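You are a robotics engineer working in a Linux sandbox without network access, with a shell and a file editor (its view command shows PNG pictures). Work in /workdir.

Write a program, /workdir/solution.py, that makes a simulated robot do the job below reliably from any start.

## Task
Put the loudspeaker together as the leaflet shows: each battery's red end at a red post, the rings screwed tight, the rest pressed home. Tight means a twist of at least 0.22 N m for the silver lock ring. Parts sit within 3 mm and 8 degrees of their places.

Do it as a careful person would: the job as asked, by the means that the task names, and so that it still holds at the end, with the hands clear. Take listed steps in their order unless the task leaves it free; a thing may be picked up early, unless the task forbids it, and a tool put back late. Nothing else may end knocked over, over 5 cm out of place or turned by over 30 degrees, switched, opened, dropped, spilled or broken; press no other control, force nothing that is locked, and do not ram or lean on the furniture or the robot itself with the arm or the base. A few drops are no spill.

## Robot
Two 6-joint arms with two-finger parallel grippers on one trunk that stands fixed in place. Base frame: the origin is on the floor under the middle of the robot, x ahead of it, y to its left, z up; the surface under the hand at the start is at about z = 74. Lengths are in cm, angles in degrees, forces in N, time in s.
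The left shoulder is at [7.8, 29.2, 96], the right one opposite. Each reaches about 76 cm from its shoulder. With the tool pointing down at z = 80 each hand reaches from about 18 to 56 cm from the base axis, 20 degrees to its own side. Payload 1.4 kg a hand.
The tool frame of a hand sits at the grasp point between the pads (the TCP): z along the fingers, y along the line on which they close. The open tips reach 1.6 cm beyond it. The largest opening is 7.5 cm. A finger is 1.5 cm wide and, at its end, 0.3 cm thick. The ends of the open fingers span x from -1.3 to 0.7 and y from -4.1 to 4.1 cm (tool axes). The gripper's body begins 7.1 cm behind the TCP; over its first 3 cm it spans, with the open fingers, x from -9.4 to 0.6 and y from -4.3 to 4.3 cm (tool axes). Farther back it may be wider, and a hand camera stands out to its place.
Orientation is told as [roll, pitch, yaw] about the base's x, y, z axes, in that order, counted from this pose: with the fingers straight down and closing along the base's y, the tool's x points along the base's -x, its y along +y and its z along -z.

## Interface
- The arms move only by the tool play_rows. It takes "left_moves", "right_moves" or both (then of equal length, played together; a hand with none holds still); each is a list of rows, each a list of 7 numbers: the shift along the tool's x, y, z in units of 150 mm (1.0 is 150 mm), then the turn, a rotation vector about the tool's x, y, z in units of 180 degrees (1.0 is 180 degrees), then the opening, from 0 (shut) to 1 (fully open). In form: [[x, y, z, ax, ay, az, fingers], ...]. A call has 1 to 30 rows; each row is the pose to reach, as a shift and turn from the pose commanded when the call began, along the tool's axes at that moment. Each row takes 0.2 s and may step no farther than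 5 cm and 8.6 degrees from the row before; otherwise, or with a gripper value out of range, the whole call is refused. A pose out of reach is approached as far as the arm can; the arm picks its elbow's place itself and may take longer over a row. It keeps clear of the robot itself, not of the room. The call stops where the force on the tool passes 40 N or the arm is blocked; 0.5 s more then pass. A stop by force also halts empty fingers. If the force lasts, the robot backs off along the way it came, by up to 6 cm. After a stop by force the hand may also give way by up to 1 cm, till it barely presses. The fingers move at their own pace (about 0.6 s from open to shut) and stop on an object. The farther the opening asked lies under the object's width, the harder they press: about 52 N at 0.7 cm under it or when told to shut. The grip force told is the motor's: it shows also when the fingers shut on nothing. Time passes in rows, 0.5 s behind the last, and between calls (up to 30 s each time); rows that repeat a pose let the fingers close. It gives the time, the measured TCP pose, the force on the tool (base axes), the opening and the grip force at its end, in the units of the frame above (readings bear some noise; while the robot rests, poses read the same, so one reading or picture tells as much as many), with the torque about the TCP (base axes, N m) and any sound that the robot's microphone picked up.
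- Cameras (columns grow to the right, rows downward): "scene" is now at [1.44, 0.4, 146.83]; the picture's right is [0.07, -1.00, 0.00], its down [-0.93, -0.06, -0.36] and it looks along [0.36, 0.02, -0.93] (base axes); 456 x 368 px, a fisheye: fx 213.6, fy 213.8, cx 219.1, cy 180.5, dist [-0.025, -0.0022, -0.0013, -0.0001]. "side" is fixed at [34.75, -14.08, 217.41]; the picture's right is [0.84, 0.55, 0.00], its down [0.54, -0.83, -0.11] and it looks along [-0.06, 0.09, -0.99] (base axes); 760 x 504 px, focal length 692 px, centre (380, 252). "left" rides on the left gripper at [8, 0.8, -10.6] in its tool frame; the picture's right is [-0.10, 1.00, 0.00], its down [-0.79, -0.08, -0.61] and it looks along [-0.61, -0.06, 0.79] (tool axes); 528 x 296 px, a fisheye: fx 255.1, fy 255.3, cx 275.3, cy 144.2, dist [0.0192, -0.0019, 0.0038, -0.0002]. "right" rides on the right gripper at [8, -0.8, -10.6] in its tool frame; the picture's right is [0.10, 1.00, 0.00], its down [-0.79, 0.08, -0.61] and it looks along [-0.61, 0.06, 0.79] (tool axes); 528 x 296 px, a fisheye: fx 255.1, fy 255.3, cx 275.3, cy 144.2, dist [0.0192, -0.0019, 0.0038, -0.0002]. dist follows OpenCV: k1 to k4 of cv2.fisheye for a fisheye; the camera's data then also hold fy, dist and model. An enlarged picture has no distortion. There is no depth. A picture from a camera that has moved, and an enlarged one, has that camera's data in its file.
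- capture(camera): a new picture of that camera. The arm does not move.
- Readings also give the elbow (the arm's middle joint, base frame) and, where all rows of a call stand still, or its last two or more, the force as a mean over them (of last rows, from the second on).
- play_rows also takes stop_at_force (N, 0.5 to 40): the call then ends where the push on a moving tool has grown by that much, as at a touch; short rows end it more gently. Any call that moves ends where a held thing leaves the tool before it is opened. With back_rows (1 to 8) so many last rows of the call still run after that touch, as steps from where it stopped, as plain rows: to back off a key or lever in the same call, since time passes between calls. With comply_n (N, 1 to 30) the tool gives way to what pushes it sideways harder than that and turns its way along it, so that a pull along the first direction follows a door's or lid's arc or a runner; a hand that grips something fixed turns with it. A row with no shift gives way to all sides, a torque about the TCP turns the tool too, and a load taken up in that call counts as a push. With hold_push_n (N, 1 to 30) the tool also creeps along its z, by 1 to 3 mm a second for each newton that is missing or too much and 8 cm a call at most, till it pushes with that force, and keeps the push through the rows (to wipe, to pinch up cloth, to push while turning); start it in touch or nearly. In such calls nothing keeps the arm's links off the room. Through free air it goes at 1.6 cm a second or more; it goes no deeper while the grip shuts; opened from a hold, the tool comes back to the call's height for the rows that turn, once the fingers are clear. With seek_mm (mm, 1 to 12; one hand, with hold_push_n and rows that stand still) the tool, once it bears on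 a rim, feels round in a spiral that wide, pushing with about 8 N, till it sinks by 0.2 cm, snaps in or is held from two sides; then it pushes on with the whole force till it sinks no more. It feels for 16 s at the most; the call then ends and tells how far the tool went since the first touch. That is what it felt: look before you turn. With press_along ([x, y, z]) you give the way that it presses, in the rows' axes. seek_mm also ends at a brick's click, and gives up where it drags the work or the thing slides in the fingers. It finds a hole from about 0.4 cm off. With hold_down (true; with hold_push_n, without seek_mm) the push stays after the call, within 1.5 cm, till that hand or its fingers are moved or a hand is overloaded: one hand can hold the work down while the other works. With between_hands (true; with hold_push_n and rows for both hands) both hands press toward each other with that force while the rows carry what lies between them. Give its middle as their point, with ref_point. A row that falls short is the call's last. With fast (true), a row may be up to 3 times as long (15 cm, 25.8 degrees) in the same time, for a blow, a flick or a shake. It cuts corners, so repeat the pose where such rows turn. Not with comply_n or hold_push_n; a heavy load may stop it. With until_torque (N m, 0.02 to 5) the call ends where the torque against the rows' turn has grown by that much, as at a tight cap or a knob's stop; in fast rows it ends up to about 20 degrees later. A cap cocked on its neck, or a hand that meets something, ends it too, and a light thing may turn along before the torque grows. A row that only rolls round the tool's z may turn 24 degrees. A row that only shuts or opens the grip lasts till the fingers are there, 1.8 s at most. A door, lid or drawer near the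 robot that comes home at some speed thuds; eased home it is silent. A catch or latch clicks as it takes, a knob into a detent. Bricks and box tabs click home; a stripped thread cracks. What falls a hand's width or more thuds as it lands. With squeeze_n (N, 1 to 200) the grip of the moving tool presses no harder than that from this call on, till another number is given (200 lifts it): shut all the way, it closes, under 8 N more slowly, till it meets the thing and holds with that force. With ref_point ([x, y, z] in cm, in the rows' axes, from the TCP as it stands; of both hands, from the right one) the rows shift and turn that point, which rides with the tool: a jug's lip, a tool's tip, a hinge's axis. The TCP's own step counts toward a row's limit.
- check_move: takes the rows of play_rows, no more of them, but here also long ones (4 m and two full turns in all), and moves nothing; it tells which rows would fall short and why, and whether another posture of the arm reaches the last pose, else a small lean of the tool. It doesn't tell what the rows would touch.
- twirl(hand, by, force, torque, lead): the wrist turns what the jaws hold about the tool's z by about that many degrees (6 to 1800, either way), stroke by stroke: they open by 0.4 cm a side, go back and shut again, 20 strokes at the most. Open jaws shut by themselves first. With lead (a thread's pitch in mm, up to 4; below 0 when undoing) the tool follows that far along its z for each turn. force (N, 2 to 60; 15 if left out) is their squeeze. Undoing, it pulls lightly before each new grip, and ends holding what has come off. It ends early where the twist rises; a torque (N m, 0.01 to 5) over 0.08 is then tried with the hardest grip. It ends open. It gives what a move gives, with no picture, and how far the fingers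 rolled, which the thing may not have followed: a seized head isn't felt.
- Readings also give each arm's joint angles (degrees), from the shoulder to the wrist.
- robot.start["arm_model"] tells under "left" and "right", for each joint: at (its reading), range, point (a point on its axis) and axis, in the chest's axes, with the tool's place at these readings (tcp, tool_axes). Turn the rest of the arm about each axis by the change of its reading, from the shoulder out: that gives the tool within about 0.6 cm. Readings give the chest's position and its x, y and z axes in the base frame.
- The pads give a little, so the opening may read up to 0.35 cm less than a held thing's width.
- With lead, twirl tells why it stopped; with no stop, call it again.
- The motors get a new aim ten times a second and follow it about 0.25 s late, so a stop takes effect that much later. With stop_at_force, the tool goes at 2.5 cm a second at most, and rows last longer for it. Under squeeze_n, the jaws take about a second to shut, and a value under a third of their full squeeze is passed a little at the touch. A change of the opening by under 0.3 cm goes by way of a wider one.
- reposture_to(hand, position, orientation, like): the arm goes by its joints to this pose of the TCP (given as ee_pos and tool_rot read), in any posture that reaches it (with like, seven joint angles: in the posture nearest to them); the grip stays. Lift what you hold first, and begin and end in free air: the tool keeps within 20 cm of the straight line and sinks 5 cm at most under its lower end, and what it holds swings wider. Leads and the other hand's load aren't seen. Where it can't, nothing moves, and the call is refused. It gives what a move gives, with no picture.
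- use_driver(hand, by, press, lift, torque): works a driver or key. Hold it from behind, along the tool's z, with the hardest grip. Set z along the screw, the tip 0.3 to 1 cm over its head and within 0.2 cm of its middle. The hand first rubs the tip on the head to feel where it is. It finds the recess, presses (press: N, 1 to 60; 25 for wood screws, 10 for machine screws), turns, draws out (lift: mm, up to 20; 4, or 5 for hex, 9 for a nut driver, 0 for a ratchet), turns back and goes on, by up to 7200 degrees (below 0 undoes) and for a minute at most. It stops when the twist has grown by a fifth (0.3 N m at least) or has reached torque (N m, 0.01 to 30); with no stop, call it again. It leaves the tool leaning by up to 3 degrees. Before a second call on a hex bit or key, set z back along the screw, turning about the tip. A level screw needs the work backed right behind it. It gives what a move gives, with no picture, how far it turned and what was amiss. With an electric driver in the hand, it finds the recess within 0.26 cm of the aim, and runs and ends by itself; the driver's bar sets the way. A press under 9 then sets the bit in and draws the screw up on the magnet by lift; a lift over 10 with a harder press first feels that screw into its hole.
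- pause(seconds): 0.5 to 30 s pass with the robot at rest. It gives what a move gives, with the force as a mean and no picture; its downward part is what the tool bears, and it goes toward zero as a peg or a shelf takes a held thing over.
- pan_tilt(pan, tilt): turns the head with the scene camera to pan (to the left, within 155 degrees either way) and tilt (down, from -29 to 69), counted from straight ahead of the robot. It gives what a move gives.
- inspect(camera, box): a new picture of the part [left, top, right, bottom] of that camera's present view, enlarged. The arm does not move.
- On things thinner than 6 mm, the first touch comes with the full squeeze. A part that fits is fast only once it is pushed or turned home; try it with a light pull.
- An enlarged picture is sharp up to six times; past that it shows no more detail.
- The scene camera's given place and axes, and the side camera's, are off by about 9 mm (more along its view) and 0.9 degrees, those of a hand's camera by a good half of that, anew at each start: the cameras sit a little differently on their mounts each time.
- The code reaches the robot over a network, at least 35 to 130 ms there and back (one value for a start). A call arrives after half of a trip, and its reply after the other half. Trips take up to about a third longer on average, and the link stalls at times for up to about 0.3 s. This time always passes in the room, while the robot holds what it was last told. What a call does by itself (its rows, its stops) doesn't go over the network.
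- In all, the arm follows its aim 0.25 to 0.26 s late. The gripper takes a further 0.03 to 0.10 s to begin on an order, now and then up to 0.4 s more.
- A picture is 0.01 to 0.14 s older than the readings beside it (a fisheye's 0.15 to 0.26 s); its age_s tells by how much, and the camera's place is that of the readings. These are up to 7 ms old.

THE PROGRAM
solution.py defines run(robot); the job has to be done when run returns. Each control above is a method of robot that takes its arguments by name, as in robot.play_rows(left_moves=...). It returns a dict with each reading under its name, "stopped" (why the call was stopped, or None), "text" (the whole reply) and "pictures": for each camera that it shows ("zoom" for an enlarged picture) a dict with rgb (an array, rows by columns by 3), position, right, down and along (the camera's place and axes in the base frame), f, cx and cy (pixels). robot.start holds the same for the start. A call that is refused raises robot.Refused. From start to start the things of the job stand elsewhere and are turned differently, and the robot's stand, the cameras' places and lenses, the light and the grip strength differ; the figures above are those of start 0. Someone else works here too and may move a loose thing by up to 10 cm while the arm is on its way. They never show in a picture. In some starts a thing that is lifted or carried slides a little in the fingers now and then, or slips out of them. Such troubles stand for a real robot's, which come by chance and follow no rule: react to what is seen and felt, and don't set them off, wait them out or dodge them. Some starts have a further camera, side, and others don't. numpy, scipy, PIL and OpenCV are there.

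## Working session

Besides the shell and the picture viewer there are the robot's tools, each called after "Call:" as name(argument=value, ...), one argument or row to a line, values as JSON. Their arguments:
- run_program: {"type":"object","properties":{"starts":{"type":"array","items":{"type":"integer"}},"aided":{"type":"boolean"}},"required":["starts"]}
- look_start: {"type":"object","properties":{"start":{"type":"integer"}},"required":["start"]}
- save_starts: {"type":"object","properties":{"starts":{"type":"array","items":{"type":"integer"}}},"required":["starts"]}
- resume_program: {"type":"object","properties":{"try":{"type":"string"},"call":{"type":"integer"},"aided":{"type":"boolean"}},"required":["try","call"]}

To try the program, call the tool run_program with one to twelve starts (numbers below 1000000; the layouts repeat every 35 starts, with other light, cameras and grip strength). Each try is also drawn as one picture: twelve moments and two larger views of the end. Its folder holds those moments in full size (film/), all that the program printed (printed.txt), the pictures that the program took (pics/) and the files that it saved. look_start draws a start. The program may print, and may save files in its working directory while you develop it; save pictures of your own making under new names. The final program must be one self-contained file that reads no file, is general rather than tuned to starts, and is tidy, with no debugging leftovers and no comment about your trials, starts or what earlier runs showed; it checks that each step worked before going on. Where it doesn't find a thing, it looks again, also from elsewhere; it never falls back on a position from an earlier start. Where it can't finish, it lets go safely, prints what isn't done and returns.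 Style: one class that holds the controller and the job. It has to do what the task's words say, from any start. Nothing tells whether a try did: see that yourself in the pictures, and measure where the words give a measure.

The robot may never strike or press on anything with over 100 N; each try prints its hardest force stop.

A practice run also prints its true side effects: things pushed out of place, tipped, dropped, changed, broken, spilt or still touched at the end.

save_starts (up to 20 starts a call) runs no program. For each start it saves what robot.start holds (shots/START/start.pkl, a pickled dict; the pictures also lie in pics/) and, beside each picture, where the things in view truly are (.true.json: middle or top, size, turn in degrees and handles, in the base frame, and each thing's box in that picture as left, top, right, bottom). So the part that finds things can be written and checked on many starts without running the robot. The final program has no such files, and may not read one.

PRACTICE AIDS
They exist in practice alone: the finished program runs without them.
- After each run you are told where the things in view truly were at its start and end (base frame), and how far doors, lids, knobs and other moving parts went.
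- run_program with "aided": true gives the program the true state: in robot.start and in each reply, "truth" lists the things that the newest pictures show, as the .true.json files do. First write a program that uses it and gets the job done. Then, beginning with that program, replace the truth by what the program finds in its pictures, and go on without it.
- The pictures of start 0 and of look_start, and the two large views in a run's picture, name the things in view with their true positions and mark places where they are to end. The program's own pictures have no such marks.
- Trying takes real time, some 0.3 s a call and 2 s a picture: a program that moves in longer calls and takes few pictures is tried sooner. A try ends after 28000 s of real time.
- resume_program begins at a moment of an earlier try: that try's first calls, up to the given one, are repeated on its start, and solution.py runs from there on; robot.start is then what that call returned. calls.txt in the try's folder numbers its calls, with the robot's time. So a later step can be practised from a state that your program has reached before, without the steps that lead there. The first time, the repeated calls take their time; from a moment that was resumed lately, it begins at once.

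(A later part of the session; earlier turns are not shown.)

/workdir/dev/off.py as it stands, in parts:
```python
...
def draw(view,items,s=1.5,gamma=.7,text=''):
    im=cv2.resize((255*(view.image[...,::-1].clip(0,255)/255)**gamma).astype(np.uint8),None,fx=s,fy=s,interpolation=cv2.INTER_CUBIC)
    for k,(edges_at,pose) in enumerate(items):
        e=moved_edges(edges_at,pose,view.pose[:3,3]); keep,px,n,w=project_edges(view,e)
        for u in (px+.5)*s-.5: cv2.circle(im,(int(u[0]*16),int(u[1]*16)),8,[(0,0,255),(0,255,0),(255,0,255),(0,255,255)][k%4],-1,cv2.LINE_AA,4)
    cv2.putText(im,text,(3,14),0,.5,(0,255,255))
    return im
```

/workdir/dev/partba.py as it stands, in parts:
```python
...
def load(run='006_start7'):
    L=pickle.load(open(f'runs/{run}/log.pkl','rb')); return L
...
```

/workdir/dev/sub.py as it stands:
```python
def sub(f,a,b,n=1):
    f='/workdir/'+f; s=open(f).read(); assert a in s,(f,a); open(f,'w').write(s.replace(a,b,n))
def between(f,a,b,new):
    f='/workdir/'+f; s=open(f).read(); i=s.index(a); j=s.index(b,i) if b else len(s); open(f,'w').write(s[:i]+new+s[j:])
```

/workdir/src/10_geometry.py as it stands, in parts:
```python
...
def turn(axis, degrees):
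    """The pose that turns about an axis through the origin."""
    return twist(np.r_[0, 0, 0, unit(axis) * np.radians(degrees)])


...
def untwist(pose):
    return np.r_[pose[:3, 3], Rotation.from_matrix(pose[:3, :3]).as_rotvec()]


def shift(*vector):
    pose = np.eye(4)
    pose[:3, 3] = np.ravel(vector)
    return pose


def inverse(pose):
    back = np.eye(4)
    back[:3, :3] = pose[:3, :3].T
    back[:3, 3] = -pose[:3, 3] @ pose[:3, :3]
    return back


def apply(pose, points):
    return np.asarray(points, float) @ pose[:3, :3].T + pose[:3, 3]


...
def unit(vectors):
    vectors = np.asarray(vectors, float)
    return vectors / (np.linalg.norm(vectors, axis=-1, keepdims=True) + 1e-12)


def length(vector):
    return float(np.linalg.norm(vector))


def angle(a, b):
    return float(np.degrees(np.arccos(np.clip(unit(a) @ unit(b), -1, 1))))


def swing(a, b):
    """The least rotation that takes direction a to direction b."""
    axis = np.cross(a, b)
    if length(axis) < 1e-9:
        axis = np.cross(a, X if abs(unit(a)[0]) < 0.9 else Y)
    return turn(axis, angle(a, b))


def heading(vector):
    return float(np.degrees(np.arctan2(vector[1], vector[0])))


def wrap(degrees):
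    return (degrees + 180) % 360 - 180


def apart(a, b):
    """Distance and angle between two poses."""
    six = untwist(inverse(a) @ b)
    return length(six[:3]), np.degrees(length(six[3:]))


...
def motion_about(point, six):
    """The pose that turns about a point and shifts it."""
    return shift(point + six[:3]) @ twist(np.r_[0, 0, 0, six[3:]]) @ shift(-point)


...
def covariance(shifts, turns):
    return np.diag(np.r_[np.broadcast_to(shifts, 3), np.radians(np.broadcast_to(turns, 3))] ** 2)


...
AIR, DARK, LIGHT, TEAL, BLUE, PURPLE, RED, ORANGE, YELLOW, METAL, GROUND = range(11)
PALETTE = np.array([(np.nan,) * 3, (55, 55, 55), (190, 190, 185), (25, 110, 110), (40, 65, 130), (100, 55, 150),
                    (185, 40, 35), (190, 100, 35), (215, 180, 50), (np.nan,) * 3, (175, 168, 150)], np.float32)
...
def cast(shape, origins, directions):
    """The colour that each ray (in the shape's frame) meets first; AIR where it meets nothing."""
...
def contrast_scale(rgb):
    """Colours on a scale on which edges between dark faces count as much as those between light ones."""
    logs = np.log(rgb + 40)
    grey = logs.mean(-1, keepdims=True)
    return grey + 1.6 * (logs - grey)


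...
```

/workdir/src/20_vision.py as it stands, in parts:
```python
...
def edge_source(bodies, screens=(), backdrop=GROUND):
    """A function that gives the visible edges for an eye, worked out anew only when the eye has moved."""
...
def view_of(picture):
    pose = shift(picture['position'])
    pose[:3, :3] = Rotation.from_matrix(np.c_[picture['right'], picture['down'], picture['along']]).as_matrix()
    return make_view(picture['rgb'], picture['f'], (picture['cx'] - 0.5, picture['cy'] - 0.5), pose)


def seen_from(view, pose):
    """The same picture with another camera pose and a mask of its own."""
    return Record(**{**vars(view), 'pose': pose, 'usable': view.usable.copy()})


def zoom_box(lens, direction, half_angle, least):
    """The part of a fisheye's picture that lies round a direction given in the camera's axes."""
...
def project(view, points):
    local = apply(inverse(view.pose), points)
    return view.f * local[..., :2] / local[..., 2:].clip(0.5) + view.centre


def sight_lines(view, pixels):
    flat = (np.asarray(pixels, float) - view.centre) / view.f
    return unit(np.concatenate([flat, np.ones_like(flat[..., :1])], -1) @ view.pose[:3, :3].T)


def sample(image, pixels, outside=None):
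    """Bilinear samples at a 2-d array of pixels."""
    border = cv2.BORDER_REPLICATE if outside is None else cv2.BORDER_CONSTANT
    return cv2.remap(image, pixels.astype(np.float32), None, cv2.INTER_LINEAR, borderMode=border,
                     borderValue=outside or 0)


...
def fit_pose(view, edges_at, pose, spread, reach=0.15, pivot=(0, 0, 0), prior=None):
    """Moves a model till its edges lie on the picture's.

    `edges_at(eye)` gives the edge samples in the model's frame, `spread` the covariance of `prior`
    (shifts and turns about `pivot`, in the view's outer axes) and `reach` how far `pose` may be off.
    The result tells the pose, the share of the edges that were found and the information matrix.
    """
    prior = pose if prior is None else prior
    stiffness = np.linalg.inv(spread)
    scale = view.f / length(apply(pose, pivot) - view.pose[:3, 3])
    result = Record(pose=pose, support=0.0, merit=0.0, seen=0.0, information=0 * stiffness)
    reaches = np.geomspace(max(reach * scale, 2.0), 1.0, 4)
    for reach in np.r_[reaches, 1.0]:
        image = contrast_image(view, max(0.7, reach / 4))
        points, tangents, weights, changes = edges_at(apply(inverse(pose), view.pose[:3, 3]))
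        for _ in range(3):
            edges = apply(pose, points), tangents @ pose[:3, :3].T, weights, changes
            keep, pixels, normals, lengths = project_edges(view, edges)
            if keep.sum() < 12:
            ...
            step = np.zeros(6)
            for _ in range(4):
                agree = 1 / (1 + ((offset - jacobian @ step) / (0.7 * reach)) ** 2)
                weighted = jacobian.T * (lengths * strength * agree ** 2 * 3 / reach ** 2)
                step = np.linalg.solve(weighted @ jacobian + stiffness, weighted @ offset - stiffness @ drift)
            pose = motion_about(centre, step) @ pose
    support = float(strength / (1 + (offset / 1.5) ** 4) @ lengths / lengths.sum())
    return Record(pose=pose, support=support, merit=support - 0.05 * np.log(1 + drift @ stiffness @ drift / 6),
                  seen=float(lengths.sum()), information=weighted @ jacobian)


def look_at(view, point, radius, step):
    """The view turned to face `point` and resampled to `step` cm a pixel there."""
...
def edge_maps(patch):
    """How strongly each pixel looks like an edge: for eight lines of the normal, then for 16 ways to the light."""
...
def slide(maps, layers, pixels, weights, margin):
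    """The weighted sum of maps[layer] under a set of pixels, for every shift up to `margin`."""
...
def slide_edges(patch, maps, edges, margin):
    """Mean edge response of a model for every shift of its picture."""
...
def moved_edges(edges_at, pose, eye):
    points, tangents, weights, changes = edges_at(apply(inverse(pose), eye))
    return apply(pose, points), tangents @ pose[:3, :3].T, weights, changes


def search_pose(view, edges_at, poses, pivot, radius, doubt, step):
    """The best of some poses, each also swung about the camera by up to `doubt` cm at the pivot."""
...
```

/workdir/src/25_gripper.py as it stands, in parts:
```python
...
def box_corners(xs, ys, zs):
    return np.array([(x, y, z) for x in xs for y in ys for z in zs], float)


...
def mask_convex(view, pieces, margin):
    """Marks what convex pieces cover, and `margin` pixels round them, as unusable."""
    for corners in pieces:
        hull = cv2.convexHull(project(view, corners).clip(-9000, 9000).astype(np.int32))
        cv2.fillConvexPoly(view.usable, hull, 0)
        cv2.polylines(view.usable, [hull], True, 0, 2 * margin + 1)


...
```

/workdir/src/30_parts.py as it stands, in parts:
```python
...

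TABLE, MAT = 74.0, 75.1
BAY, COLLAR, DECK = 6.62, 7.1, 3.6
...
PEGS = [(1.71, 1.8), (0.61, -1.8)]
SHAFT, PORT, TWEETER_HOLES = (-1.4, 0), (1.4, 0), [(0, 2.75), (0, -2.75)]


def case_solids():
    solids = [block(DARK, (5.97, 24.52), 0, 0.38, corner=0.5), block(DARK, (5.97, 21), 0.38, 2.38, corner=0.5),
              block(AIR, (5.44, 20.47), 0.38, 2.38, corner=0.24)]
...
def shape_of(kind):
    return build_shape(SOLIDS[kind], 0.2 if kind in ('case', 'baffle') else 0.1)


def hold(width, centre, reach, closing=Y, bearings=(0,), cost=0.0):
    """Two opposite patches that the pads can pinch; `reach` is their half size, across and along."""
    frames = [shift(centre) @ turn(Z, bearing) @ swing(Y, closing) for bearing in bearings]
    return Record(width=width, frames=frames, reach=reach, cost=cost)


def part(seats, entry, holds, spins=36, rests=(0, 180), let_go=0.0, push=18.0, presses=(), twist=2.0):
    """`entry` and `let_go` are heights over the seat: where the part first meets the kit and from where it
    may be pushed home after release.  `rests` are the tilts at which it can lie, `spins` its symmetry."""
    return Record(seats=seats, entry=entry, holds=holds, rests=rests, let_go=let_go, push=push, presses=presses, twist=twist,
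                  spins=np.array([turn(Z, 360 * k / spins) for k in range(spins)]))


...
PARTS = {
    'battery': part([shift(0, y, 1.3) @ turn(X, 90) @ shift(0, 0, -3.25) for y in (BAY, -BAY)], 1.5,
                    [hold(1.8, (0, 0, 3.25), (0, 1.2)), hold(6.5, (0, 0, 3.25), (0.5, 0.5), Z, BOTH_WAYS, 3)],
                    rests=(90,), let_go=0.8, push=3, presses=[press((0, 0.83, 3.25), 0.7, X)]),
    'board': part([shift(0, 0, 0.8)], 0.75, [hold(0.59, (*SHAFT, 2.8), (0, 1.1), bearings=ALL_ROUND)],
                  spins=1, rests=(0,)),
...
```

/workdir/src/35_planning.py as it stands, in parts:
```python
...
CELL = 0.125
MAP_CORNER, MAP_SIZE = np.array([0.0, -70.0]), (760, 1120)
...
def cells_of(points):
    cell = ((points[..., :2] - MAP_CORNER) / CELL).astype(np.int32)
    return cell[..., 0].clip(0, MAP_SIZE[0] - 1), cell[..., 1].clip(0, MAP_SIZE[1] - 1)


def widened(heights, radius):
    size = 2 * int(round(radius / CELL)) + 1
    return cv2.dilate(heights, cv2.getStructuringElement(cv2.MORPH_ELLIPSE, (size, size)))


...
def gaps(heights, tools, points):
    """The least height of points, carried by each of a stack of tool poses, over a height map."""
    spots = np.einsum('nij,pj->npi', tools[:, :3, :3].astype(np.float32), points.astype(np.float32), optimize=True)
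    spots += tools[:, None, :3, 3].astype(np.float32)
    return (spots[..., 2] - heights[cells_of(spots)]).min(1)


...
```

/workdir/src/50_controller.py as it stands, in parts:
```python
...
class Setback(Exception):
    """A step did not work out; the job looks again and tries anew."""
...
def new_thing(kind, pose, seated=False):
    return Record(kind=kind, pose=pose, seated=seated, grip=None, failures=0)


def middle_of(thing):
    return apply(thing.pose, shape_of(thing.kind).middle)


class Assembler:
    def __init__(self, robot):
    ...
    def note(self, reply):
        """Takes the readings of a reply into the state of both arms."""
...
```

```bash
cd /workdir && cp -r src /tmp/src_ctx4 && cat > src/40_survey.py <<'E'


# ---------------------------------------------------------------- recognising parts

HUES = {TEAL: (185, 22, 0.22), BLUE: (227, 16, 0.1), PURPLE: (265, 18, 0.22), RED: (2, 12, 0.38),
        ORANGE: (25, 11, 0.3), YELLOW: (48, 11, 0.42)}
PLATFORM = box_corners((5, 16.9), (-44, 44), (80, 85.4))
STEP = 0.25
PLAN_GRID = np.stack(np.meshgrid(np.arange(12, 88, STEP), np.arange(-62, 62, STEP), [MAT + 0.4], indexing='ij'), -1)[:, :, 0]


def balance(view, case):
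    """The gains that give the mat round the case its usual colour in a view."""
    spots = [(x, y, 0) for x in range(-14, 7) for y in range(-20, 21) if abs(x) > 4 or abs(y) > 13]
    pixels = project(view, apply(case, spots))[None]
    colours = sample(view.image, pixels)[sample(view.usable, pixels, 0) > 0.99]
    level = np.median(colours / colours.sum(1, keepdims=True), 0) * np.percentile(colours.sum(1), 70)
    return (PALETTE[GROUND] / level).astype(np.float32)


def colour_maps(image):
    """For each colour of the palette, where a balanced picture shows it."""
    hue, saturation, value = cv2.split(cv2.cvtColor(image, cv2.COLOR_RGB2HSV))
    maps = np.zeros((len(PALETTE),) + hue.shape, np.float32)
    for colour, (middle, half, least) in HUES.items():
        maps[colour] = (np.abs(wrap(hue - middle)) < half) & (saturation > least)
    plain = 1 - maps.max(0) * (value > 50) * (saturation > 0.33)
    maps[DARK] = ((135 - value) / 50).clip(0, 1) * plain
    maps[LIGHT], maps[METAL] = plain * (value / 80).clip(0, 1), plain
    return maps


def slide_colours(patch, maps, shape, pose, margin):
    """The share of a model's picture that has the right colour, for every shift of it."""
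    half = shape.radius * patch.f / length(apply(pose, shape.middle) - patch.pose[:3, 3])
    steps = np.linspace(-half, half, 26)
    pixels = np.stack(np.meshgrid(steps, steps), -1).reshape(-1, 2) + project(patch, apply(pose, shape.middle))
    into = inverse(pose)
    colours = cast(shape, apply(into, patch.pose[:3, 3]), sight_lines(patch, pixels) @ into[:3, :3].T)
    pixels, colours = pixels[colours != AIR], colours[colours != AIR]
    return slide(maps, colours, pixels, np.full(len(pixels), 1 / len(pixels)), margin)


def resting_poses(kind, step=None):
    """The ways in which a part can lie on a flat top, with its middle at the origin."""
    spec, shape = PARTS[kind], shape_of(kind)
    return [turn(Z, bearing) @ turn(X, tilt) @ shift(-shape.middle) for tilt in spec.rests
            for bearing in range(0, 360 if tilt % 180 else 360 // len(spec.spins), step or min(15, int(45 / shape.radius)))]


def tilted(kind, pose, axis, degrees):
    return motion_about(apply(pose, shape_of(kind).middle), np.r_[0, 0, 0, unit(axis) * np.radians(degrees)]) @ pose


def leanings(kind, pose, degrees):
    return [tilted(kind, pose, turn(Z, bearing)[:3, 0], degrees) for bearing in range(0, 360, 90)]


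def grounded(kind, pose, heights, direction=-Z):
    """The pose moved along a direction to where the part first touches a height map."""
    poses = np.array([shift(direction * distance) @ pose for distance in np.arange(-9, 9, 0.04)])
    points = shape_of(kind).points
    return poses[(gaps(heights, poses, points[::len(points) // 600 + 1]) < 0).argmax()]


def unevenness(kind, pose, heights):
    return np.ptp(heights[cells_of(apply(pose, shape_of(kind).specks))])


def part_edges(kind, pose, others, backdrop=GROUND):
    """The edge source of a part at about this pose among other things."""
    shape, middle = shape_of(kind), apply(pose, shape_of(kind).middle)
    screens = [(shape_of(t.kind), inverse(pose) @ t.pose) for t in others
               if length(middle_of(t) - middle) < shape_of(t.kind).radius + shape.radius + 1]
    return edge_source([(shape, np.eye(4))], screens, backdrop)


def judged(view, kind, fit):
    """A fit with the share of the right colours added to its merit."""
    shape = shape_of(kind)
    patch = look_at(view, apply(fit.pose, shape.middle), shape.radius + 0.3, shape.radius / 30)
    maps = np.where(patch.usable > 0.99, colour_maps(patch.image), 0.5)
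    fit.colour = float(slide_colours(patch, maps, shape, fit.pose, 0)[0, 0])
    fit.merit += 0.5 * (fit.colour - 1) - 0.3 * max(0.0, 0.6 - fit.share)
    return fit


def likely_poses(view, kind, poses, doubt, others, count):
    """The few unlike poses that match a picture best, each swung about the camera by up to `doubt` cm."""
    shape, eye = shape_of(kind), view.pose[:3, 3]
    step = 0.06 + shape.radius / 80
    patch = look_at(view, apply(poses[0], shape.middle), shape.radius + doubt + 1, step)
    edges, margin = edge_maps(patch), int(doubt / step)
    colours = np.where(patch.usable > 0.99, colour_maps(patch.image), 0.5)
    found = []
    for pose in poses:
        scores = slide_edges(patch, edges, moved_edges(part_edges(kind, pose, others), pose, eye), margin)
        scores += 0.3 * slide_colours(patch, colours, shape, pose, margin)
        row, column = np.unravel_index(scores.argmax(), scores.shape)
        line = sight_lines(patch, patch.centre + [column - margin, row - margin])
        found.append((scores.max(), shift(eye) @ swing(patch.pose[:3, 2], line) @ shift(-eye) @ pose))
    kept = []
    for _, pose in sorted(found, key=lambda item: -item[0]):
        if len(kept) < count and all(apart(pose, other)[1] > 25 for other in kept):
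            kept.append(pose)
    return kept


def recognise(view, kind, point, doubt, heights, others):
    """The best fit of a part that rests somewhere near a point."""
    shape, sight = shape_of(kind), unit(point - view.pose[:3, 3])

    def refined(pose, tilt):
        pose = grounded(kind, pose, heights, sight)
        fit = fit_pose(view, part_edges(kind, pose, others), pose, covariance(0.4, (tilt, tilt, 8)), 0.25, shape.middle)
        fit.pose = grounded(kind, fit.pose, heights, sight)
        fit.merit -= 0.03 * (pose[2, 2] < -0.8)
        return judged(view, kind, fit)

    poses = [shift(point) @ pose for pose in resting_poses(kind)]
    fits = [refined(pose, 1.5) for pose in likely_poses(view, kind, poses, doubt, others, 3)]
    for fit in sorted(fits, key=lambda fit: -fit.merit)[:2]:
        if fit.merit > 0.25 and unevenness(kind, fit.pose, widened(heights, 0.25)) > 0.3:
            leaning = likely_poses(view, kind, leanings(kind, fit.pose, min(20, 70 / shape.radius)), 0.6, others, 2)
            fits += [refined(pose, 10) for pose in [fit.pose, *leaning]]
    return max(fits, key=lambda fit: fit.merit)


def inset(view, point):
    """How far a point lies inside a picture, in pixels."""
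    pixel = project(view, point)
    return np.minimum(pixel, np.array(view.usable.shape[::-1]) - pixel).min(-1)


def plan_view(views):
    """The bench as seen from straight above, and where it is in view."""
    image, best = np.zeros(PLAN_GRID.shape, np.float32), np.zeros(PLAN_GRID.shape[:2])
    for view in views:
        pixels = project(view, PLAN_GRID)
        merit = inset(view, PLAN_GRID) * (sample(view.usable, pixels, 0) > 0.99)
        image[merit > best] = sample(cv2.GaussianBlur(view.image, (0, 0), 0.8), pixels)[merit > best]
        best = np.maximum(best, merit)
    return image, best > 0


def peaks(values, radius, count):
    """The points of the plan view at which values, averaged over a radius, stand out most."""
    values = cv2.GaussianBlur(values.astype(np.float32), (0, 0), 0.6 * radius / STEP)
    tops = np.argwhere((values == ndimage.maximum_filter(values, int(1.5 * radius / STEP))) & (values > 0.05 * values.max()))
    return [PLAN_GRID[tuple(top)] for top in tops[np.argsort(-values[tuple(tops.T)])][:count]]


def likely_places(views, kind, allowed, count):
    """Where the part's colours show, or for a colourless part, where there are curved edges."""
    image, seen = plan_view(views)
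    marks = PARTS[kind].marks
    if marks:
        values = colour_maps(image)[list(marks)].sum(0)
    else:
        values = np.sqrt(cv2.cornerMinEigenVal(contrast_scale(image).mean(2), 5).clip(0))
        seen = ndimage.binary_erosion(seen, iterations=4)
    return peaks(values * seen * allowed, 0.6 * shape_of(kind).radius, count)


def leaflet_foot(views, case):
    """The frame, x pointing away, of the dark line on which the leaflet leans behind the case."""
    grey = contrast_scale(plan_view(views)[0]).mean(2)
    ridge = np.minimum(np.roll(grey, 3, 0), np.roll(grey, -3, 0)) - grey
    lines = [case @ shift(x, 0, 0) @ turn(Z, yaw) for x in np.arange(10, 26, STEP) for yaw in np.arange(-15, 15.1, 0.75)]
    points = np.array([apply(line, np.outer(np.arange(-12, 12.1), Y)) for line in lines])
    strength = np.percentile(sample(ridge, ((points - PLAN_GRID[0, 0]) / STEP)[..., 1::-1]), 35, axis=1)
    return lines[(strength >= 0.6 * strength.max()).argmax()]


def ground_map(case, leaflet):
    """Heights of the table and of what is fixed round the jig: mat, part stands, trays and leaflet."""
    cells = np.stack(np.meshgrid(*map(np.arange, MAP_SIZE), indexing='ij'), -1)
    points = np.dstack([(cells + 0.5) * CELL + MAP_CORNER, np.zeros(MAP_SIZE)])
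    x, y, _ = np.moveaxis(apply(inverse(case), points), -1, 0)
    ground = np.full(MAP_SIZE, TABLE, np.float32)
    for (near, far), (inner, outer), top in FIXTURES:
        ground[(x > near) & (x < far) & (np.abs(y) >= inner) & (np.abs(y) < outer)] = MAT + top
    behind = apply(inverse(leaflet), points)[..., 0] + 0.3
    return np.maximum(ground, (TABLE + (3 * behind).clip(0, 30)) * (np.abs(y) < 34)).astype(np.float32)
E
cat > dev/t.py <<'E'
exec(open('dev/sub.py').read())
sub('src/30_parts.py',"SHAFT, PORT, TWEETER_HOLES = (-1.4, 0), (1.4, 0), [(0, 2.75), (0, -2.75)]\n","""SHAFT, PORT, TWEETER_HOLES = (-1.4, 0), (1.4, 0), [(0, 2.75), (0, -2.75)]
# Boxes on both sides of the jig's middle line: range ahead, range aside, height over the mat.
FIXTURES = [((-21.5, 7.0), (0, 29.9), 0.0), ((-19.1, -18.6), (6.4, 10.6), 0.45), ((-17.0, -16.5), (6.4, 10.6), 0.45),
            ((-19.3, -16.3), (0, 1.8), 0.8), ((-1.3, 24), (31.9, 70), 5.6), ((1, 22), (35, 70), 9.0)]
""")
sub('src/20_vision.py',"seen=0.0, information","share=0.0, information")
sub('src/20_vision.py',"seen=float(lengths.sum())","share=float(lengths.sum() / weights.sum())")
sub('src/30_parts.py',"def part(seats, entry, holds, spins","def part(marks, seats, entry, holds, spins")
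sub('src/30_parts.py',"Record(seats=seats,","Record(marks=marks, seats=seats,")
for k,m in dict(battery='[PURPLE, RED]',board='[BLUE]',baffle='[TEAL]',woofer='[DARK, YELLOW]',ring='[]',grille='[DARK]',tweeter='[ORANGE, DARK]',tube='[]',knob='[YELLOW]',bumper='[ORANGE]').items():
    sub('src/30_parts.py',f"'{k}': part(",f"'{k}': part({m}, ")
sub('src/50_controller.py',"""def middle_of(thing):
    return apply(thing.pose, shape_of(thing.kind).middle)


""","")
sub('src/30_parts.py',"def hold(width","""def middle_of(thing):
    return apply(thing.pose, shape_of(thing.kind).middle)


def hold(width""")
E
python3 dev/t.py
cat > src/55_survey.py <<'E'

    # ------------------------------------------------------------ looking with the head

    def head_view(self, point, radius):
        """An enlarged picture round a point, with the robot's own platform masked."""
        head = self.head
        local = apply(inverse(head.correction @ view_of(head.lens).pose), point)
        box = zoom_box(head.lens, local, radius / length(local), 76)
        view = view_of(self.robot.inspect(camera='scene', box=box)['pictures']['zoom'])
        view.image *= head.gains
        view.pose = head.correction @ view.pose
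        mask_convex(view, [PLATFORM], 6)
        return view

    def find_case(self):
        """Finds the case, and corrects the head camera so that the case stands level on the mat."""
        self.note(self.robot.pan_tilt(pan=0, tilt=60))
        lens = self.robot.capture(camera='scene')['pictures']['scene']
        self.head = head = Record(lens=lens, correction=np.eye(4), gains=np.ones(3, np.float32))
        image, seen = plan_view([self.head_view((50, 0, MAT), 36)])
        dark = seen & (image.max(2) < 0.55 * np.median(image.max(2)[seen]))
        edges_at = edge_source([(shape_of('case'), np.eye(4))])
        for point in peaks(cv2.blur(dark.astype(np.float32), (int(22 / STEP), int(6 / STEP))), 3, 3):
            view, middle = self.head_view(point, 16), shift(point[0], point[1], MAT)
            guesses = [middle @ shift(0, 0, rise) @ turn(Z, yaw) for rise in (0, -2, 2) for yaw in range(-12, 13, 2)]
            spread = covariance((3, 3, 1.5), (0.9, 0.9, 6))
            fit = max((fit_pose(view, edges_at, guess, spread, 0.35, prior=middle) for guess in
                       search_pose(view, edges_at, guesses, (0, 0, 0), 13, 4, 0.15)[:4]), key=lambda fit: fit.merit)
            if fit.support > 0.65:
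                pose = shift(*fit.pose[:2, 3], MAT) @ turn(Z, heading(fit.pose[:3, 0]))
                head.correction, head.gains = pose @ inverse(fit.pose), balance(view, fit.pose)
                self.case = new_thing('case', pose, seated=True)
                self.things = [self.case]
                return
        raise Setback('the case is not found')

    def bench_views(self):
        return [self.head_view(apply(self.case.pose, (-6, y, 0)), 21) for y in (-30, 0, 30)]

    def missing(self, kind):
        return len(PARTS[kind].seats) - sum(thing.kind == kind for thing in self.things)

    def search(self, views, doubt=0.0):
        """Adds the loose parts that some views show, on the bench or else on the case, to the known things."""
        heights = self.resting_heights()
        allowed = (self.ground[cells_of(PLAN_GRID)] < MAT + 8) & (apply(inverse(self.case.pose), PLAN_GRID)[..., 0] > -31)
        for on_case in (False, True):
            for kind in filter(self.missing, sorted(PARTS, key=lambda kind: (not PARTS[kind].marks, -shape_of(kind).radius))):
                masked, shape = [seen_from(view, view.pose) for view in views], shape_of(kind)
                screens = [t for t in self.things if on_case and t.seated and t.kind != kind]
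                for view in masked:
                    mask_convex(view, [apply(t.pose, shape_of(t.kind).specks) for t in self.things
                                       if not any(t is screen for screen in screens)], 2)
                places = likely_places(masked, kind, allowed, self.missing(kind) + (2 if PARTS[kind].marks else 6))
                if on_case:
                    places = apply(self.case.pose, [(0, y, 3.5) for y in np.arange(-10.5, 11, 3.5)])
                fits = [recognise(max(masked, key=lambda view: inset(view, place)), kind, place,
                                  2.8 if on_case else 0.8 + 0.35 * shape.radius, heights, screens)
                        for place in places if max(inset(view, place) for view in masked) > 0]
                for fit in sorted(fits, key=lambda fit: -fit.merit):
                    thing = new_thing(kind, fit.pose)
                    tilt = 1.5 if unevenness(kind, fit.pose, widened(heights, 0.25)) < 0.3 else 8
                    thing.spread = covariance(doubt + 0.1 + 0.04 * tilt, (tilt, tilt, 4))
                    alone = all(length(middle_of(t) - middle_of(thing)) > 1.5 for t in self.things if t.kind == kind)
                    if fit.merit > 0.52 and alone and self.missing(kind):
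                        self.things.append(thing)

    def resting_heights(self):
        """The heights of the bench and the assembly, without their narrow ridges."""
        heights = self.ground.copy()
        for thing in self.things:
            if thing.seated:
                points = apply(thing.pose, shape_of(thing.kind).skin)
                np.maximum.at(heights, cells_of(points), points[:, 2])
        return -widened(-heights, 0.15)
E
cat > dev/s1.py <<'E'
exec(open('dev/off.py').read())
class Fake:
    def __init__(s,seed): s.lens,s.shots,s.truth=pickle.load(open(f'runs/015_start{seed}/survey.pkl','rb')); s.start=pickle.load(open(f'shots/{seed}/start.pkl','rb'))
    def pan_tilt(s,**k): return s.start
    def capture(s,**k): return {'pictures':{'scene':s.lens}}
    def inspect(s,camera,box):
        L=s.lens; ends=[]
        for u in (box[:2],box[2:],(box[0],box[3]),(box[2],box[1])):
            d=(np.array(u)-[L['cx'],L['cy']])/L['f']; ends.append(unit(d)*np.tan(length(d)))
        ends=np.array(ends); lo,hi=ends.min(0),ends.max(0); f=456/(hi-lo).max(); c=228-f*(lo+hi)/2
        p=dict(L,f=f,cx=c[0],cy=c[1],rgb=np.zeros((456,456,3))); v=view_of(p); P=v.pose[:3,3]+50*sight_lines(v,np.stack(np.meshgrid(*[np.arange(456)]*2),-1)); best=np.zeros((456,456)); im=np.full((456,456,3),150.)
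        for w in map(view_of,s.shots):
            m=inset(w,P); im[m>best]=sample(w.image,project(w,P))[m>best]; best=np.maximum(best,m)
        p['rgb']=im; return {'pictures':{'zoom':p}}
_rec=recognise; LOG=[]
def recognise(view,kind,point,*a):
    f=_rec(view,kind,point,*a); LOG.append((kind,f)); return f
for seed in map(int,sys.argv[1:]):
    R=Fake(seed); job=Assembler(R); t0=time.time(); job.find_case(); t1=time.time(); V=job.bench_views(); LOG.clear()
    b=[t['centre'] for t in R.truth if 'board' in t['name']][0]; K=shift(b[0]+17.8,b[1],MAT); W=K@inverse(job.case.pose)
    L=leaflet_foot(V,job.case.pose); job.ground=ground_map(job.case.pose,L); job.search(V)
    print('==',seed,'case',untwist(inverse(K)@job.case.pose)[[0,1,5]],'leaflet',(inverse(job.case.pose)@L)[0,3].round(1),round(heading(L[:3,0])),job.head.gains,'t',round(t1-t0),round(time.time()-t1),'found',len(job.things)-1)
    good=[]
    for t in R.truth:
        kind=t['name'].split()[-1]; c=[(length(apply(W,middle_of(u))-t['centre']),u) for u in job.things if u.kind==kind]
        d,u=min(c,key=lambda x:x[0]) if c else (99,None)
        if d>2: print('  MISSING',t['name'],np.array(t['centre'])-K[:3,3],t['tilt']); continue
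        f=[f for k,f in LOG if f.pose is u.pose][0]; good.append(f); tilt=angle(u.pose[:3,2],Z)
        bad=d>.3 or (kind!='battery' and abs(tilt-t['tilt'])>5) or (kind in('baffle','board') and abs(wrap(heading(u.pose[:3,0])-t['yaw']-90))>4) or (kind=='battery' and abs(wrap(heading(u.pose[:3,2])-t['yaw']))>5)
        if bad or f.merit<.68: print('  ',kind,'BAD'*bool(bad),f'd {d:.2f} tilt {tilt:.0f}/{t["tilt"]} merit {f.merit:.2f} sup {f.support:.2f} col {f.colour:.2f}')
    print('   false:',[(k,round(f.merit,2)) for k,f in LOG if f.merit>.42 and all(length(apply(f.pose,shape_of(k).middle)-middle_of(u))>1 for u in job.things if u.kind==k and any(g.pose is u.pose for g in good))])
E
python3 dev/s1.py 19 2>&1 | tail -20
```

```text
== 19 case [0.24 1.43 0.01] leaflet 11.0 -1 [0.92 0.96 1.07] t 5 79 found 12
  MISSING blue circuit board [-17.8   0.    2.8] 0
  MISSING woofer [-10.1  18.6   1.3] 0
  MISSING woofer [  5.7 -23.7   1.3] 0
  MISSING copper tweeter [ 8.5 26.3 -0.1] 70
   bumper BAD d 1.39 tilt 90/90 merit 0.93 sup 0.96 col 0.97
  MISSING copper tweeter [-20.4   6.4   0.9] 0
  MISSING white bass tube [ 8.7 14.5  0. ] 0
  MISSING yellow knob [ -3.4 -34.9  -0.4] 0
   false: [('board', np.float64(0.48)), ('bumper', np.float64(0.43)), ('grille', np.float64(0.64)), ('tweeter', np.float64(0.47)), ('ring', np.float64(0.44)), ('ring', np.float64(0.5)), ('ring', np.float64(0.5)), ('tube', np.float64(0.75)), ('tube', np.float64(0.63)), ('tube', np.float64(0.79)), ('tube', np.float64(0.64)), ('woofer', np.float64(0.68)), ('woofer', np.float64(0.67)), ('woofer', np.float64(0.76)), ('woofer', np.float64(0.6)), ('woofer', np.float64(0.65)), ('woofer', np.float64(0.62)), ('woofer', np.float64(0.67)), ('knob', np.float64(0.45))]
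```

```bash
cd /workdir && cat >> dev/s1.py <<'E'
    if len(sys.argv)==2:
        print([round(v.f) for v in V])
        cv2.imwrite('v.png',np.hstack([draw(v,[(edge_source([(shape_of(u.kind),np.eye(4))]),u.pose) for u in job.things],1.1,1) for v in V[::-1]]))
        print([(k,round(float(f.merit),2),round(f.support,2),round(f.colour,2),*(apply(inverse(job.case.pose)@f.pose,shape_of(k).middle)).round().astype(int).tolist()) for k,f in LOG if k in ('board','woofer','knob','tweeter')])
E
python3 dev/s1.py 19 2>&1 | tail -2
```

```text
[878, 900, 823]
[('board', 0.48, 0.57, 0.83, -19, 0, 3), ('board', 0.15, 0.3, 0.71, -3, 48, 7), ('board', 0.13, 0.29, 0.69, -3, 48, 7), ('woofer', 0.09, 0.3, 0.65, 12, -47, 9), ('woofer', 0.09, 0.3, 0.65, 12, -47, 9), ('woofer', -0.03, 0.24, 0.48, 13, -47, 10), ('woofer', -0.12, 0.16, 0.45, 12, -34, 11), ('tweeter', 0.08, 0.39, 0.39, -2, 35, 0), ('tweeter', 0.22, 0.54, 0.38, 6, -25, 1), ('tweeter', 0.24, 0.54, 0.39, -11, 19, 1), ('tweeter', 0.47, 0.73, 0.54, -20, 6, 1), ('knob', 0.19, 0.19, 1.0, 13, -37, 10), ('knob', 0.23, 0.24, 1.0, 13, -40, 10), ('knob', 0.23, 0.23, 1.0, 13, -40, 10), ('board', 0.11, 0.45, 0.32, -1, -10, 5), ('board', 0.2, 0.55, 0.3, -1, -9, 5), ('board', 0.04, 0.4, 0.29, -3, -4, 4), ('board', 0.09, 0.47, 0.26, -2, 1, 4), ('board', 0.13, 0.47, 0.33, 0, 4, 4), ('board', 0.17, 0.52, 0.31, -3, 9, 4), ('board', 0.16, 0.51, 0.31, -1, 9, 5), ('woofer', 0.68, 0.68, 1.0, 0, -8, 3), ('woofer', 0.67, 0.68, 1.0, 0, -8, 3), ('woofer', 0.76, 0.78, 0.99, -1, -5, 2), ('woofer', 0.6, 0.63, 0.96, 0, 3, 3), ('woofer', 0.65, 0.67, 1.0, 0, 7, 3), ('woofer', 0.62, 0.63, 0.97, -1, 9, 4), ('woofer', 0.67, 0.68, 1.0, 0, 8, 3), ('tweeter', 0.39, 0.6, 0.58, -2, -9, 3), ('tweeter', 0.4, 0.6, 0.61, -1, -9, 2), ('tweeter', 0.41, 0.61, 0.67, -1, -3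, 2), ('tweeter', 0.24, 0.56, 0.35, -3, 2, 3), ('tweeter', 0.21, 0.49, 0.46, -2, 4, 3), ('tweeter', 0.23, 0.52, 0.41, 1, 9, 3), ('tweeter', 0.36, 0.68, 0.36, 1, 10, 3), ('knob', 0.24, 0.62, 0.41, 1, -10, 2), ('knob', 0.45, 0.86, 0.42, 1, -9, 2), ('knob', 0.35, 0.78, 0.47, -2, -4, 3), ('knob', 0.3, 0.8, 0.0, 0, 2, 2), ('knob', 0.3, 0.8, 0.0, 0, 2, 2), ('knob', 0.13, 0.61, 0.03, 0, 10, 3), ('knob', 0.1, 0.6, 0.0, 0, 11, 3)]
```

View /workdir/v.png

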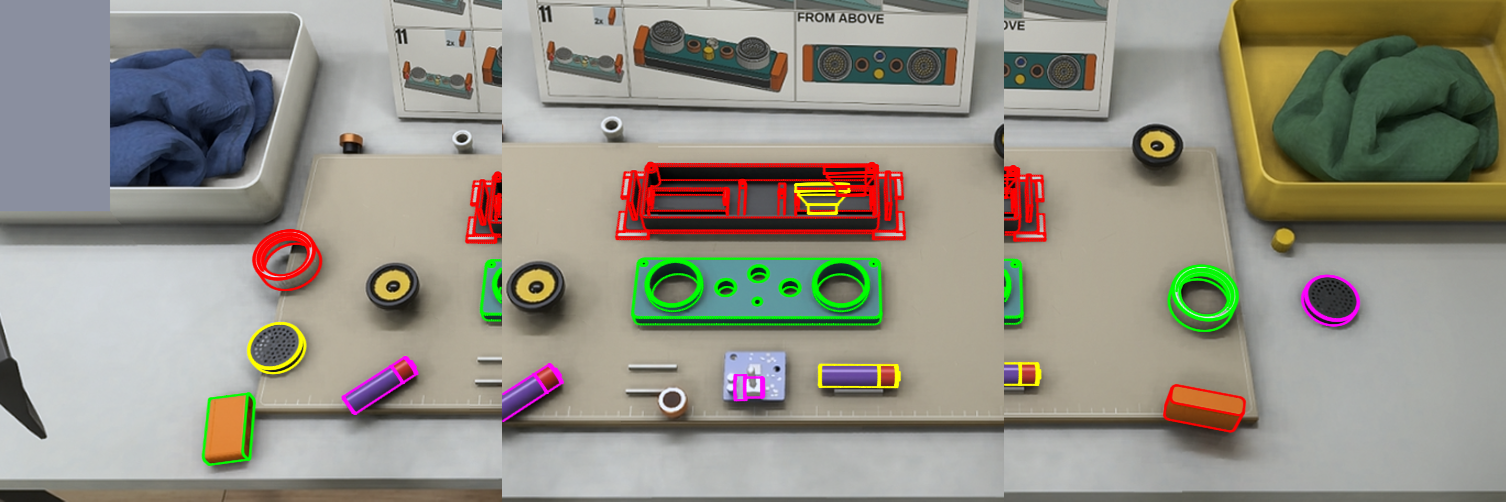

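```bash
cd /workdir && cat > dev/t.py <<'E'
exec(open('dev/sub.py').read())
f='src/40_survey.py'
between(f,'def grounded(','def unevenness','''def grounded(kind, pose, heights, direction=-Z):
    """The pose moved along a direction as far as the part can go without sinking into a height map."""
    poses = np.array([shift(direction * distance) @ pose for distance in np.arange(7, -9, -0.04)])
    points = shape_of(kind).points
    return poses[(gaps(heights, poses, points[::len(points) // 600 + 1]) > -0.02).argmax()]


''')
sub(f,"    plain = 1 - maps","    glare = ((value - 225) / 25).clip(0, 0.7) * (saturation < 0.3)\n    plain = 1 - maps")
sub(f,"    maps[DARK] = (","    maps = np.maximum(maps, glare * with_glare)\n    maps[DARK] = (")
sub(f,"def colour_maps(image):","def colour_maps(image, with_glare=True):")
sub(f,"colour_maps(image)[list","colour_maps(image, False)[list")
f='src/55_survey.py'
between(f,'    def search(self','    def resting_heights','''    def search(self, views, kind, on_case=False, doubt=0.0):
        """Adds the loose parts of a kind that some views show, on the bench or on the case, to the known things."""
        shape, heights = shape_of(kind), self.resting_heights()
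        views = [seen_from(view, view.pose) for view in views]
        screens = [thing for thing in self.things if on_case and thing.seated and thing.kind != kind]
        for view in views:
            mask_convex(view, [apply(thing.pose, shape_of(thing.kind).specks) for thing in self.things
                               if not any(thing is screen for screen in screens)], 2)
        if on_case:
            places = apply(self.case.pose, [(0, y, 3.5) for y in np.arange(-10.5, 11, 3.5)])
        else:
            allowed = widened(-self.ground, 0.5)[cells_of(PLAN_GRID)] > -MAT - 4
            allowed &= apply(inverse(self.case.pose), PLAN_GRID)[..., 0] > TABLE_EDGE
            places = likely_places(views, kind, allowed, self.missing(kind) + (2 if PARTS[kind].marks else 5))
        fits = [recognise(max(views, key=lambda view: inset(view, place)), kind, place,
                          2.8 if on_case else 1.0 + 0.4 * shape.radius, heights, screens)
                for place in places if max(inset(view, place) for view in views) > 0]
        for fit in sorted(fits, key=lambda fit: -fit.merit):
            thing = new_thing(kind, fit.pose)
            tilt = 1.5 if unevenness(kind, fit.pose, widened(heights, 0.4)) < 0.3 else 8
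            thing.spread = covariance(doubt + 0.1 + 0.04 * tilt, (tilt, tilt, 4))
            alone = all(length(middle_of(other) - middle_of(thing)) > 1.5 for other in self.things if other.kind == kind)
            if fit.merit > 0.5 + 0.08 * on_case and alone and self.missing(kind):
                self.things.append(thing)

    def search_bench(self, views, doubt=0.0):
        """Looks for all missing parts, the large and coloured ones first."""
        for kind in sorted(PARTS, key=lambda kind: (not PARTS[kind].marks, -shape_of(kind).radius)):
            if self.missing(kind):
                self.search(views, kind, doubt=doubt)

''')
sub(f,"-widened(-heights, 0.15)","-widened(-heights, 0.25)")
sub('src/30_parts.py',"TABLE, MAT = 74.0, 75.1","TABLE, MAT, TABLE_EDGE = 74.0, 75.1, -29.0")
sub('dev/s1.py',"job.search(V)","job.search_bench(V)")
sub('dev/s1.py',"(k,round(f.merit,2))","(k,round(float(f.merit),2))")
between('dev/s1.py',"    if len(sys.argv)==2",None,"")
sub('dev/s1.py',"        if d>2: print","""        c=apply(inverse(W),t['centre']); v=max(V,key=lambda v:inset(v,c)); p=look_at(v,c,max(shape_of(kind).radius,2)*1.1,max(shape_of(kind).radius,2)/70)
        CROPS.setdefault(kind,[]).append(np.vstack([cv2.resize(draw(p,x,1,1),(150,150)) for x in ([],[(edge_source([(shape_of(kind),np.eye(4))]),u.pose)] if u else [])]))
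        if d>2: print""")
sub('dev/s1.py',"for seed in map","CROPS={}\nfor seed in map")
open('dev/s1.py','a').write("pickle.dump(CROPS,open(f'/tmp/crops{sys.argv[1]}.pkl','wb'))\n")
E
python3 dev/t.py; (python3 dev/s1.py 19 7 5 10 4 > /tmp/a.txt 2>&1 & python3 dev/s1.py 13 11 15 18 6 > /tmp/b.txt 2>&1; wait); cat /tmp/a.txt /tmp/b.txt
```

```text
== 19 case [0.24 1.43 0.01] leaflet 11.0 -1 [0.92 0.96 1.07] t 5 66 found 14
   board BAD d 0.66 tilt 14/0 merit 0.55 sup 0.61 col 0.90
  MISSING copper tweeter [-20.4   6.4   0.9] 0
  MISSING yellow knob [ -3.4 -34.9  -0.4] 0
   false: [('tweeter', 0.49), ('tube', 0.58), ('tube', 0.58), ('tube', 0.55)]
== 7 case [ 0.86  0.39 -0.  ] leaflet 15.3 8 [0.94 0.95 0.99] t 3 65 found 14
   board BAD d 0.47 tilt 11/0 merit 0.56 sup 0.65 col 0.83
  MISSING woofer [ 10.9 -14.8   0.6] 58
   grille BAD d 0.90 tilt 164/22 merit 0.81 sup 0.91 col 0.87
  MISSING copper tweeter [-14.3  22.7   0.9] 0
   grille BAD d 1.00 tilt 17/21 merit 0.80 sup 0.88 col 0.87
  MISSING copper tweeter [-14.1 -14.6   0.9] 0
  MISSING white bass tube [-0.3 19.8  1.1] 0
   false: [('woofer', 0.59), ('woofer', 0.49), ('woofer', 0.52), ('knob', 0.44), ('tube', 0.67), ('tube', 0.68), ('tube', 0.7), ('tube', 0.45), ('tube', 0.52)]
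== 5 case [-0.52 -0.03  0.01] leaflet 16.3 8 [1.15 1.14 1.27] t 4 58 found 13
  MISSING woofer [10.8  5.1  0.6] 59
  MISSING copper tweeter [-8.3 16.1  0.9] 0
  MISSING round grille [-20.3 -19.9   0.5] 0
  MISSING yellow knob [-24.6 -26.9  -0.4] 0
   false: [('woofer', 0.71), ('woofer', 0.66), ('knob', 0.47), ('ring', 0.43), ('tube', 0.7), ('tube', 0.58), ('tube', 0.5)]
== 10 case [-1.63  0.1   0.  ] leaflet 13.5 -4 [0.96 0.97 1.  ] t 4 53 found 13
   board BAD d 0.47 tilt 13/0 merit 0.63 sup 0.70 col 0.87
  MISSING woofer [-25.   15.5   0.2] 0
   grille BAD d 0.60 tilt 21/18 merit 0.66 sup 0.79 col 0.75
  MISSING copper tweeter [-15.8  -6.2   0.9] 0
  MISSING round grille [-24.5 -20.   -0.6] 0
  MISSING yellow knob [-15.9 -22.5   0.7] 0
   false: [('board', 0.43), ('woofer', 0.62), ('woofer', 0.65), ('woofer', 0.44), ('grille', 0.49), ('knob', 0.44), ('knob', 0.45), ('ring', 0.63), ('ring', 0.51), ('tube', 0.64), ('tube', 0.43), ('tube', 0.55), ('tube', 0.61)]
== 4 case [ 0.11 -0.23 -0.  ] leaflet 14.0 1 [0.92 0.93 0.94] t 4 49 found 11
  MISSING blue circuit board [-17.8   0.    2.8] 0
  MISSING woofer [-11.6  17.5   1.3] 0
  MISSING woofer [  9.6 -25.    0.2] 0
  MISSING copper tweeter [-13.8  33.8  -0.2] 0
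  MISSING white bass tube [-19.9   7.5   1.1] 0
  MISSING yellow knob [-25.8  -9.   -0.4] 0
   false: [('board', 0.44), ('grille', 0.61), ('ring', 0.53), ('ring', 0.42), ('ring', 0.48), ('tube', 0.56), ('tube', 0.42), ('tube', 0.44), ('tube', 0.73), ('tube', 0.8), ('tube', 0.75)]
== 13 case [ 2.02 -1.06 -0.  ] leaflet 13.8 -3 [1.08 1.09 1.15] t 8 58 found 13
   board BAD d 0.58 tilt 12/0 merit 0.58 sup 0.64 col 0.89
  MISSING round grille [-24.3   3.5  -0.6] 0
  MISSING copper tweeter [-14.4  34.8  -0.2] 0
  MISSING copper tweeter [-12.2 -33.5  -0.2] 0
  MISSING white bass tube [-7.3 23.1  1.1] 0
   false: [('board', 0.49), ('woofer', 0.43), ('woofer', 0.66), ('ring', 0.58), ('tube', 0.74), ('tube', 0.45), ('tube', 0.56), ('tube', 0.8)]
== 11 case [ 0.38  1.8  -0.  ] leaflet 16.2 -2 [1.19 1.18 1.23] t 5 61 found 14
   board BAD d 0.52 tilt 1/0 merit 0.55 sup 0.60 col 0.89
   woofer BAD d 0.70 tilt 58/0 merit 0.65 sup 0.76 col 0.81
  MISSING copper tweeter [-16.8  16.3   0.9] 0
  MISSING yellow knob [ -2.9 -28.4   0.7] 0
   false: [('ring', 0.52), ('tube', 0.68), ('tube', 0.44), ('tube', 0.54), ('tube', 0.54), ('tube', 0.58)]
== 15 case [ 0.27  1.08 -0.01] leaflet 12.7 8 [1.02 1.07 1.17] t 4 60 found 15
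   woofer BAD d 0.93 tilt 60/0 merit 0.60 sup 0.71 col 0.78
  MISSING copper tweeter [10.2 28.9 -0.2] 0
  MISSING copper tweeter [-15.3  12.    0.9] 0
  MISSING yellow knob [-16.5 -16.7   0.7] 0
   false: [('woofer', 0.51), ('woofer', 0.58), ('grille', 0.45), ('tweeter', 0.85), ('knob', 0.51), ('knob', 0.53), ('knob', 0.54), ('tube', 0.65), ('tube', 0.51), ('tube', 0.52)]
== 18 case [-1.2   1.2   0.01] leaflet 16.0 9 [0.95 0.9  0.88] t 5 49 found 12
   board BAD d 0.54 tilt 0/0 merit 0.53 sup 0.62 col 0.81
   battery BAD d 0.35 tilt 69/13 merit 0.83 sup 0.86 col 0.95
  MISSING round grille [-18.   29.2   0.5] 0
  MISSING copper tweeter [-26.3   5.2  -0.2] 0
  MISSING copper tweeter [-17.4 -19.3   0.9] 0
  MISSING yellow knob [-13.3 -14.1   0.7] 0
   false: [('board', 0.46), ('bumper', 0.47), ('ring', 0.62), ('tube', 0.67), ('tube', 0.42), ('tube', 0.57)]
== 6 case [-0.01 -1.02 -0.01] leaflet 14.5 -4 [0.9  0.88 0.92] t 3 51 found 13
   board BAD d 0.96 tilt 16/0 merit 0.54 sup 0.63 col 0.83
  MISSING round grille [-13.5  21.2   0.5] 0
  MISSING copper tweeter [-23.6  -3.6  -0.2] 0
  MISSING white bass tube [ 7.3 26.4  1.1] 0
  MISSING yellow knob [  9.3 -18.2  -0.4] 0
   false: [('board', 0.44), ('woofer', 0.53), ('woofer', 0.67), ('knob', 0.48), ('knob', 0.47), ('knob', 0.46), ('ring', 0.55), ('tube', 0.68), ('tube', 0.72), ('tube', 0.5), ('tube', 0.82), ('tube', 0.77)]
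```

```bash
cd /workdir && cat > dev/crops.py <<'E'
import pickle,cv2,numpy as np,sys
A=[pickle.load(open(f'/tmp/crops{s}.pkl','rb')) for s in (19,13)]
rows=[np.hstack((A[0][k]+A[1][k])[:10]) for k in sys.argv[1:]]
cv2.imwrite('v.png',np.vstack(rows))
E
python3 dev/crops.py knob tweeter tube woofer
```

```text
(no output)
```

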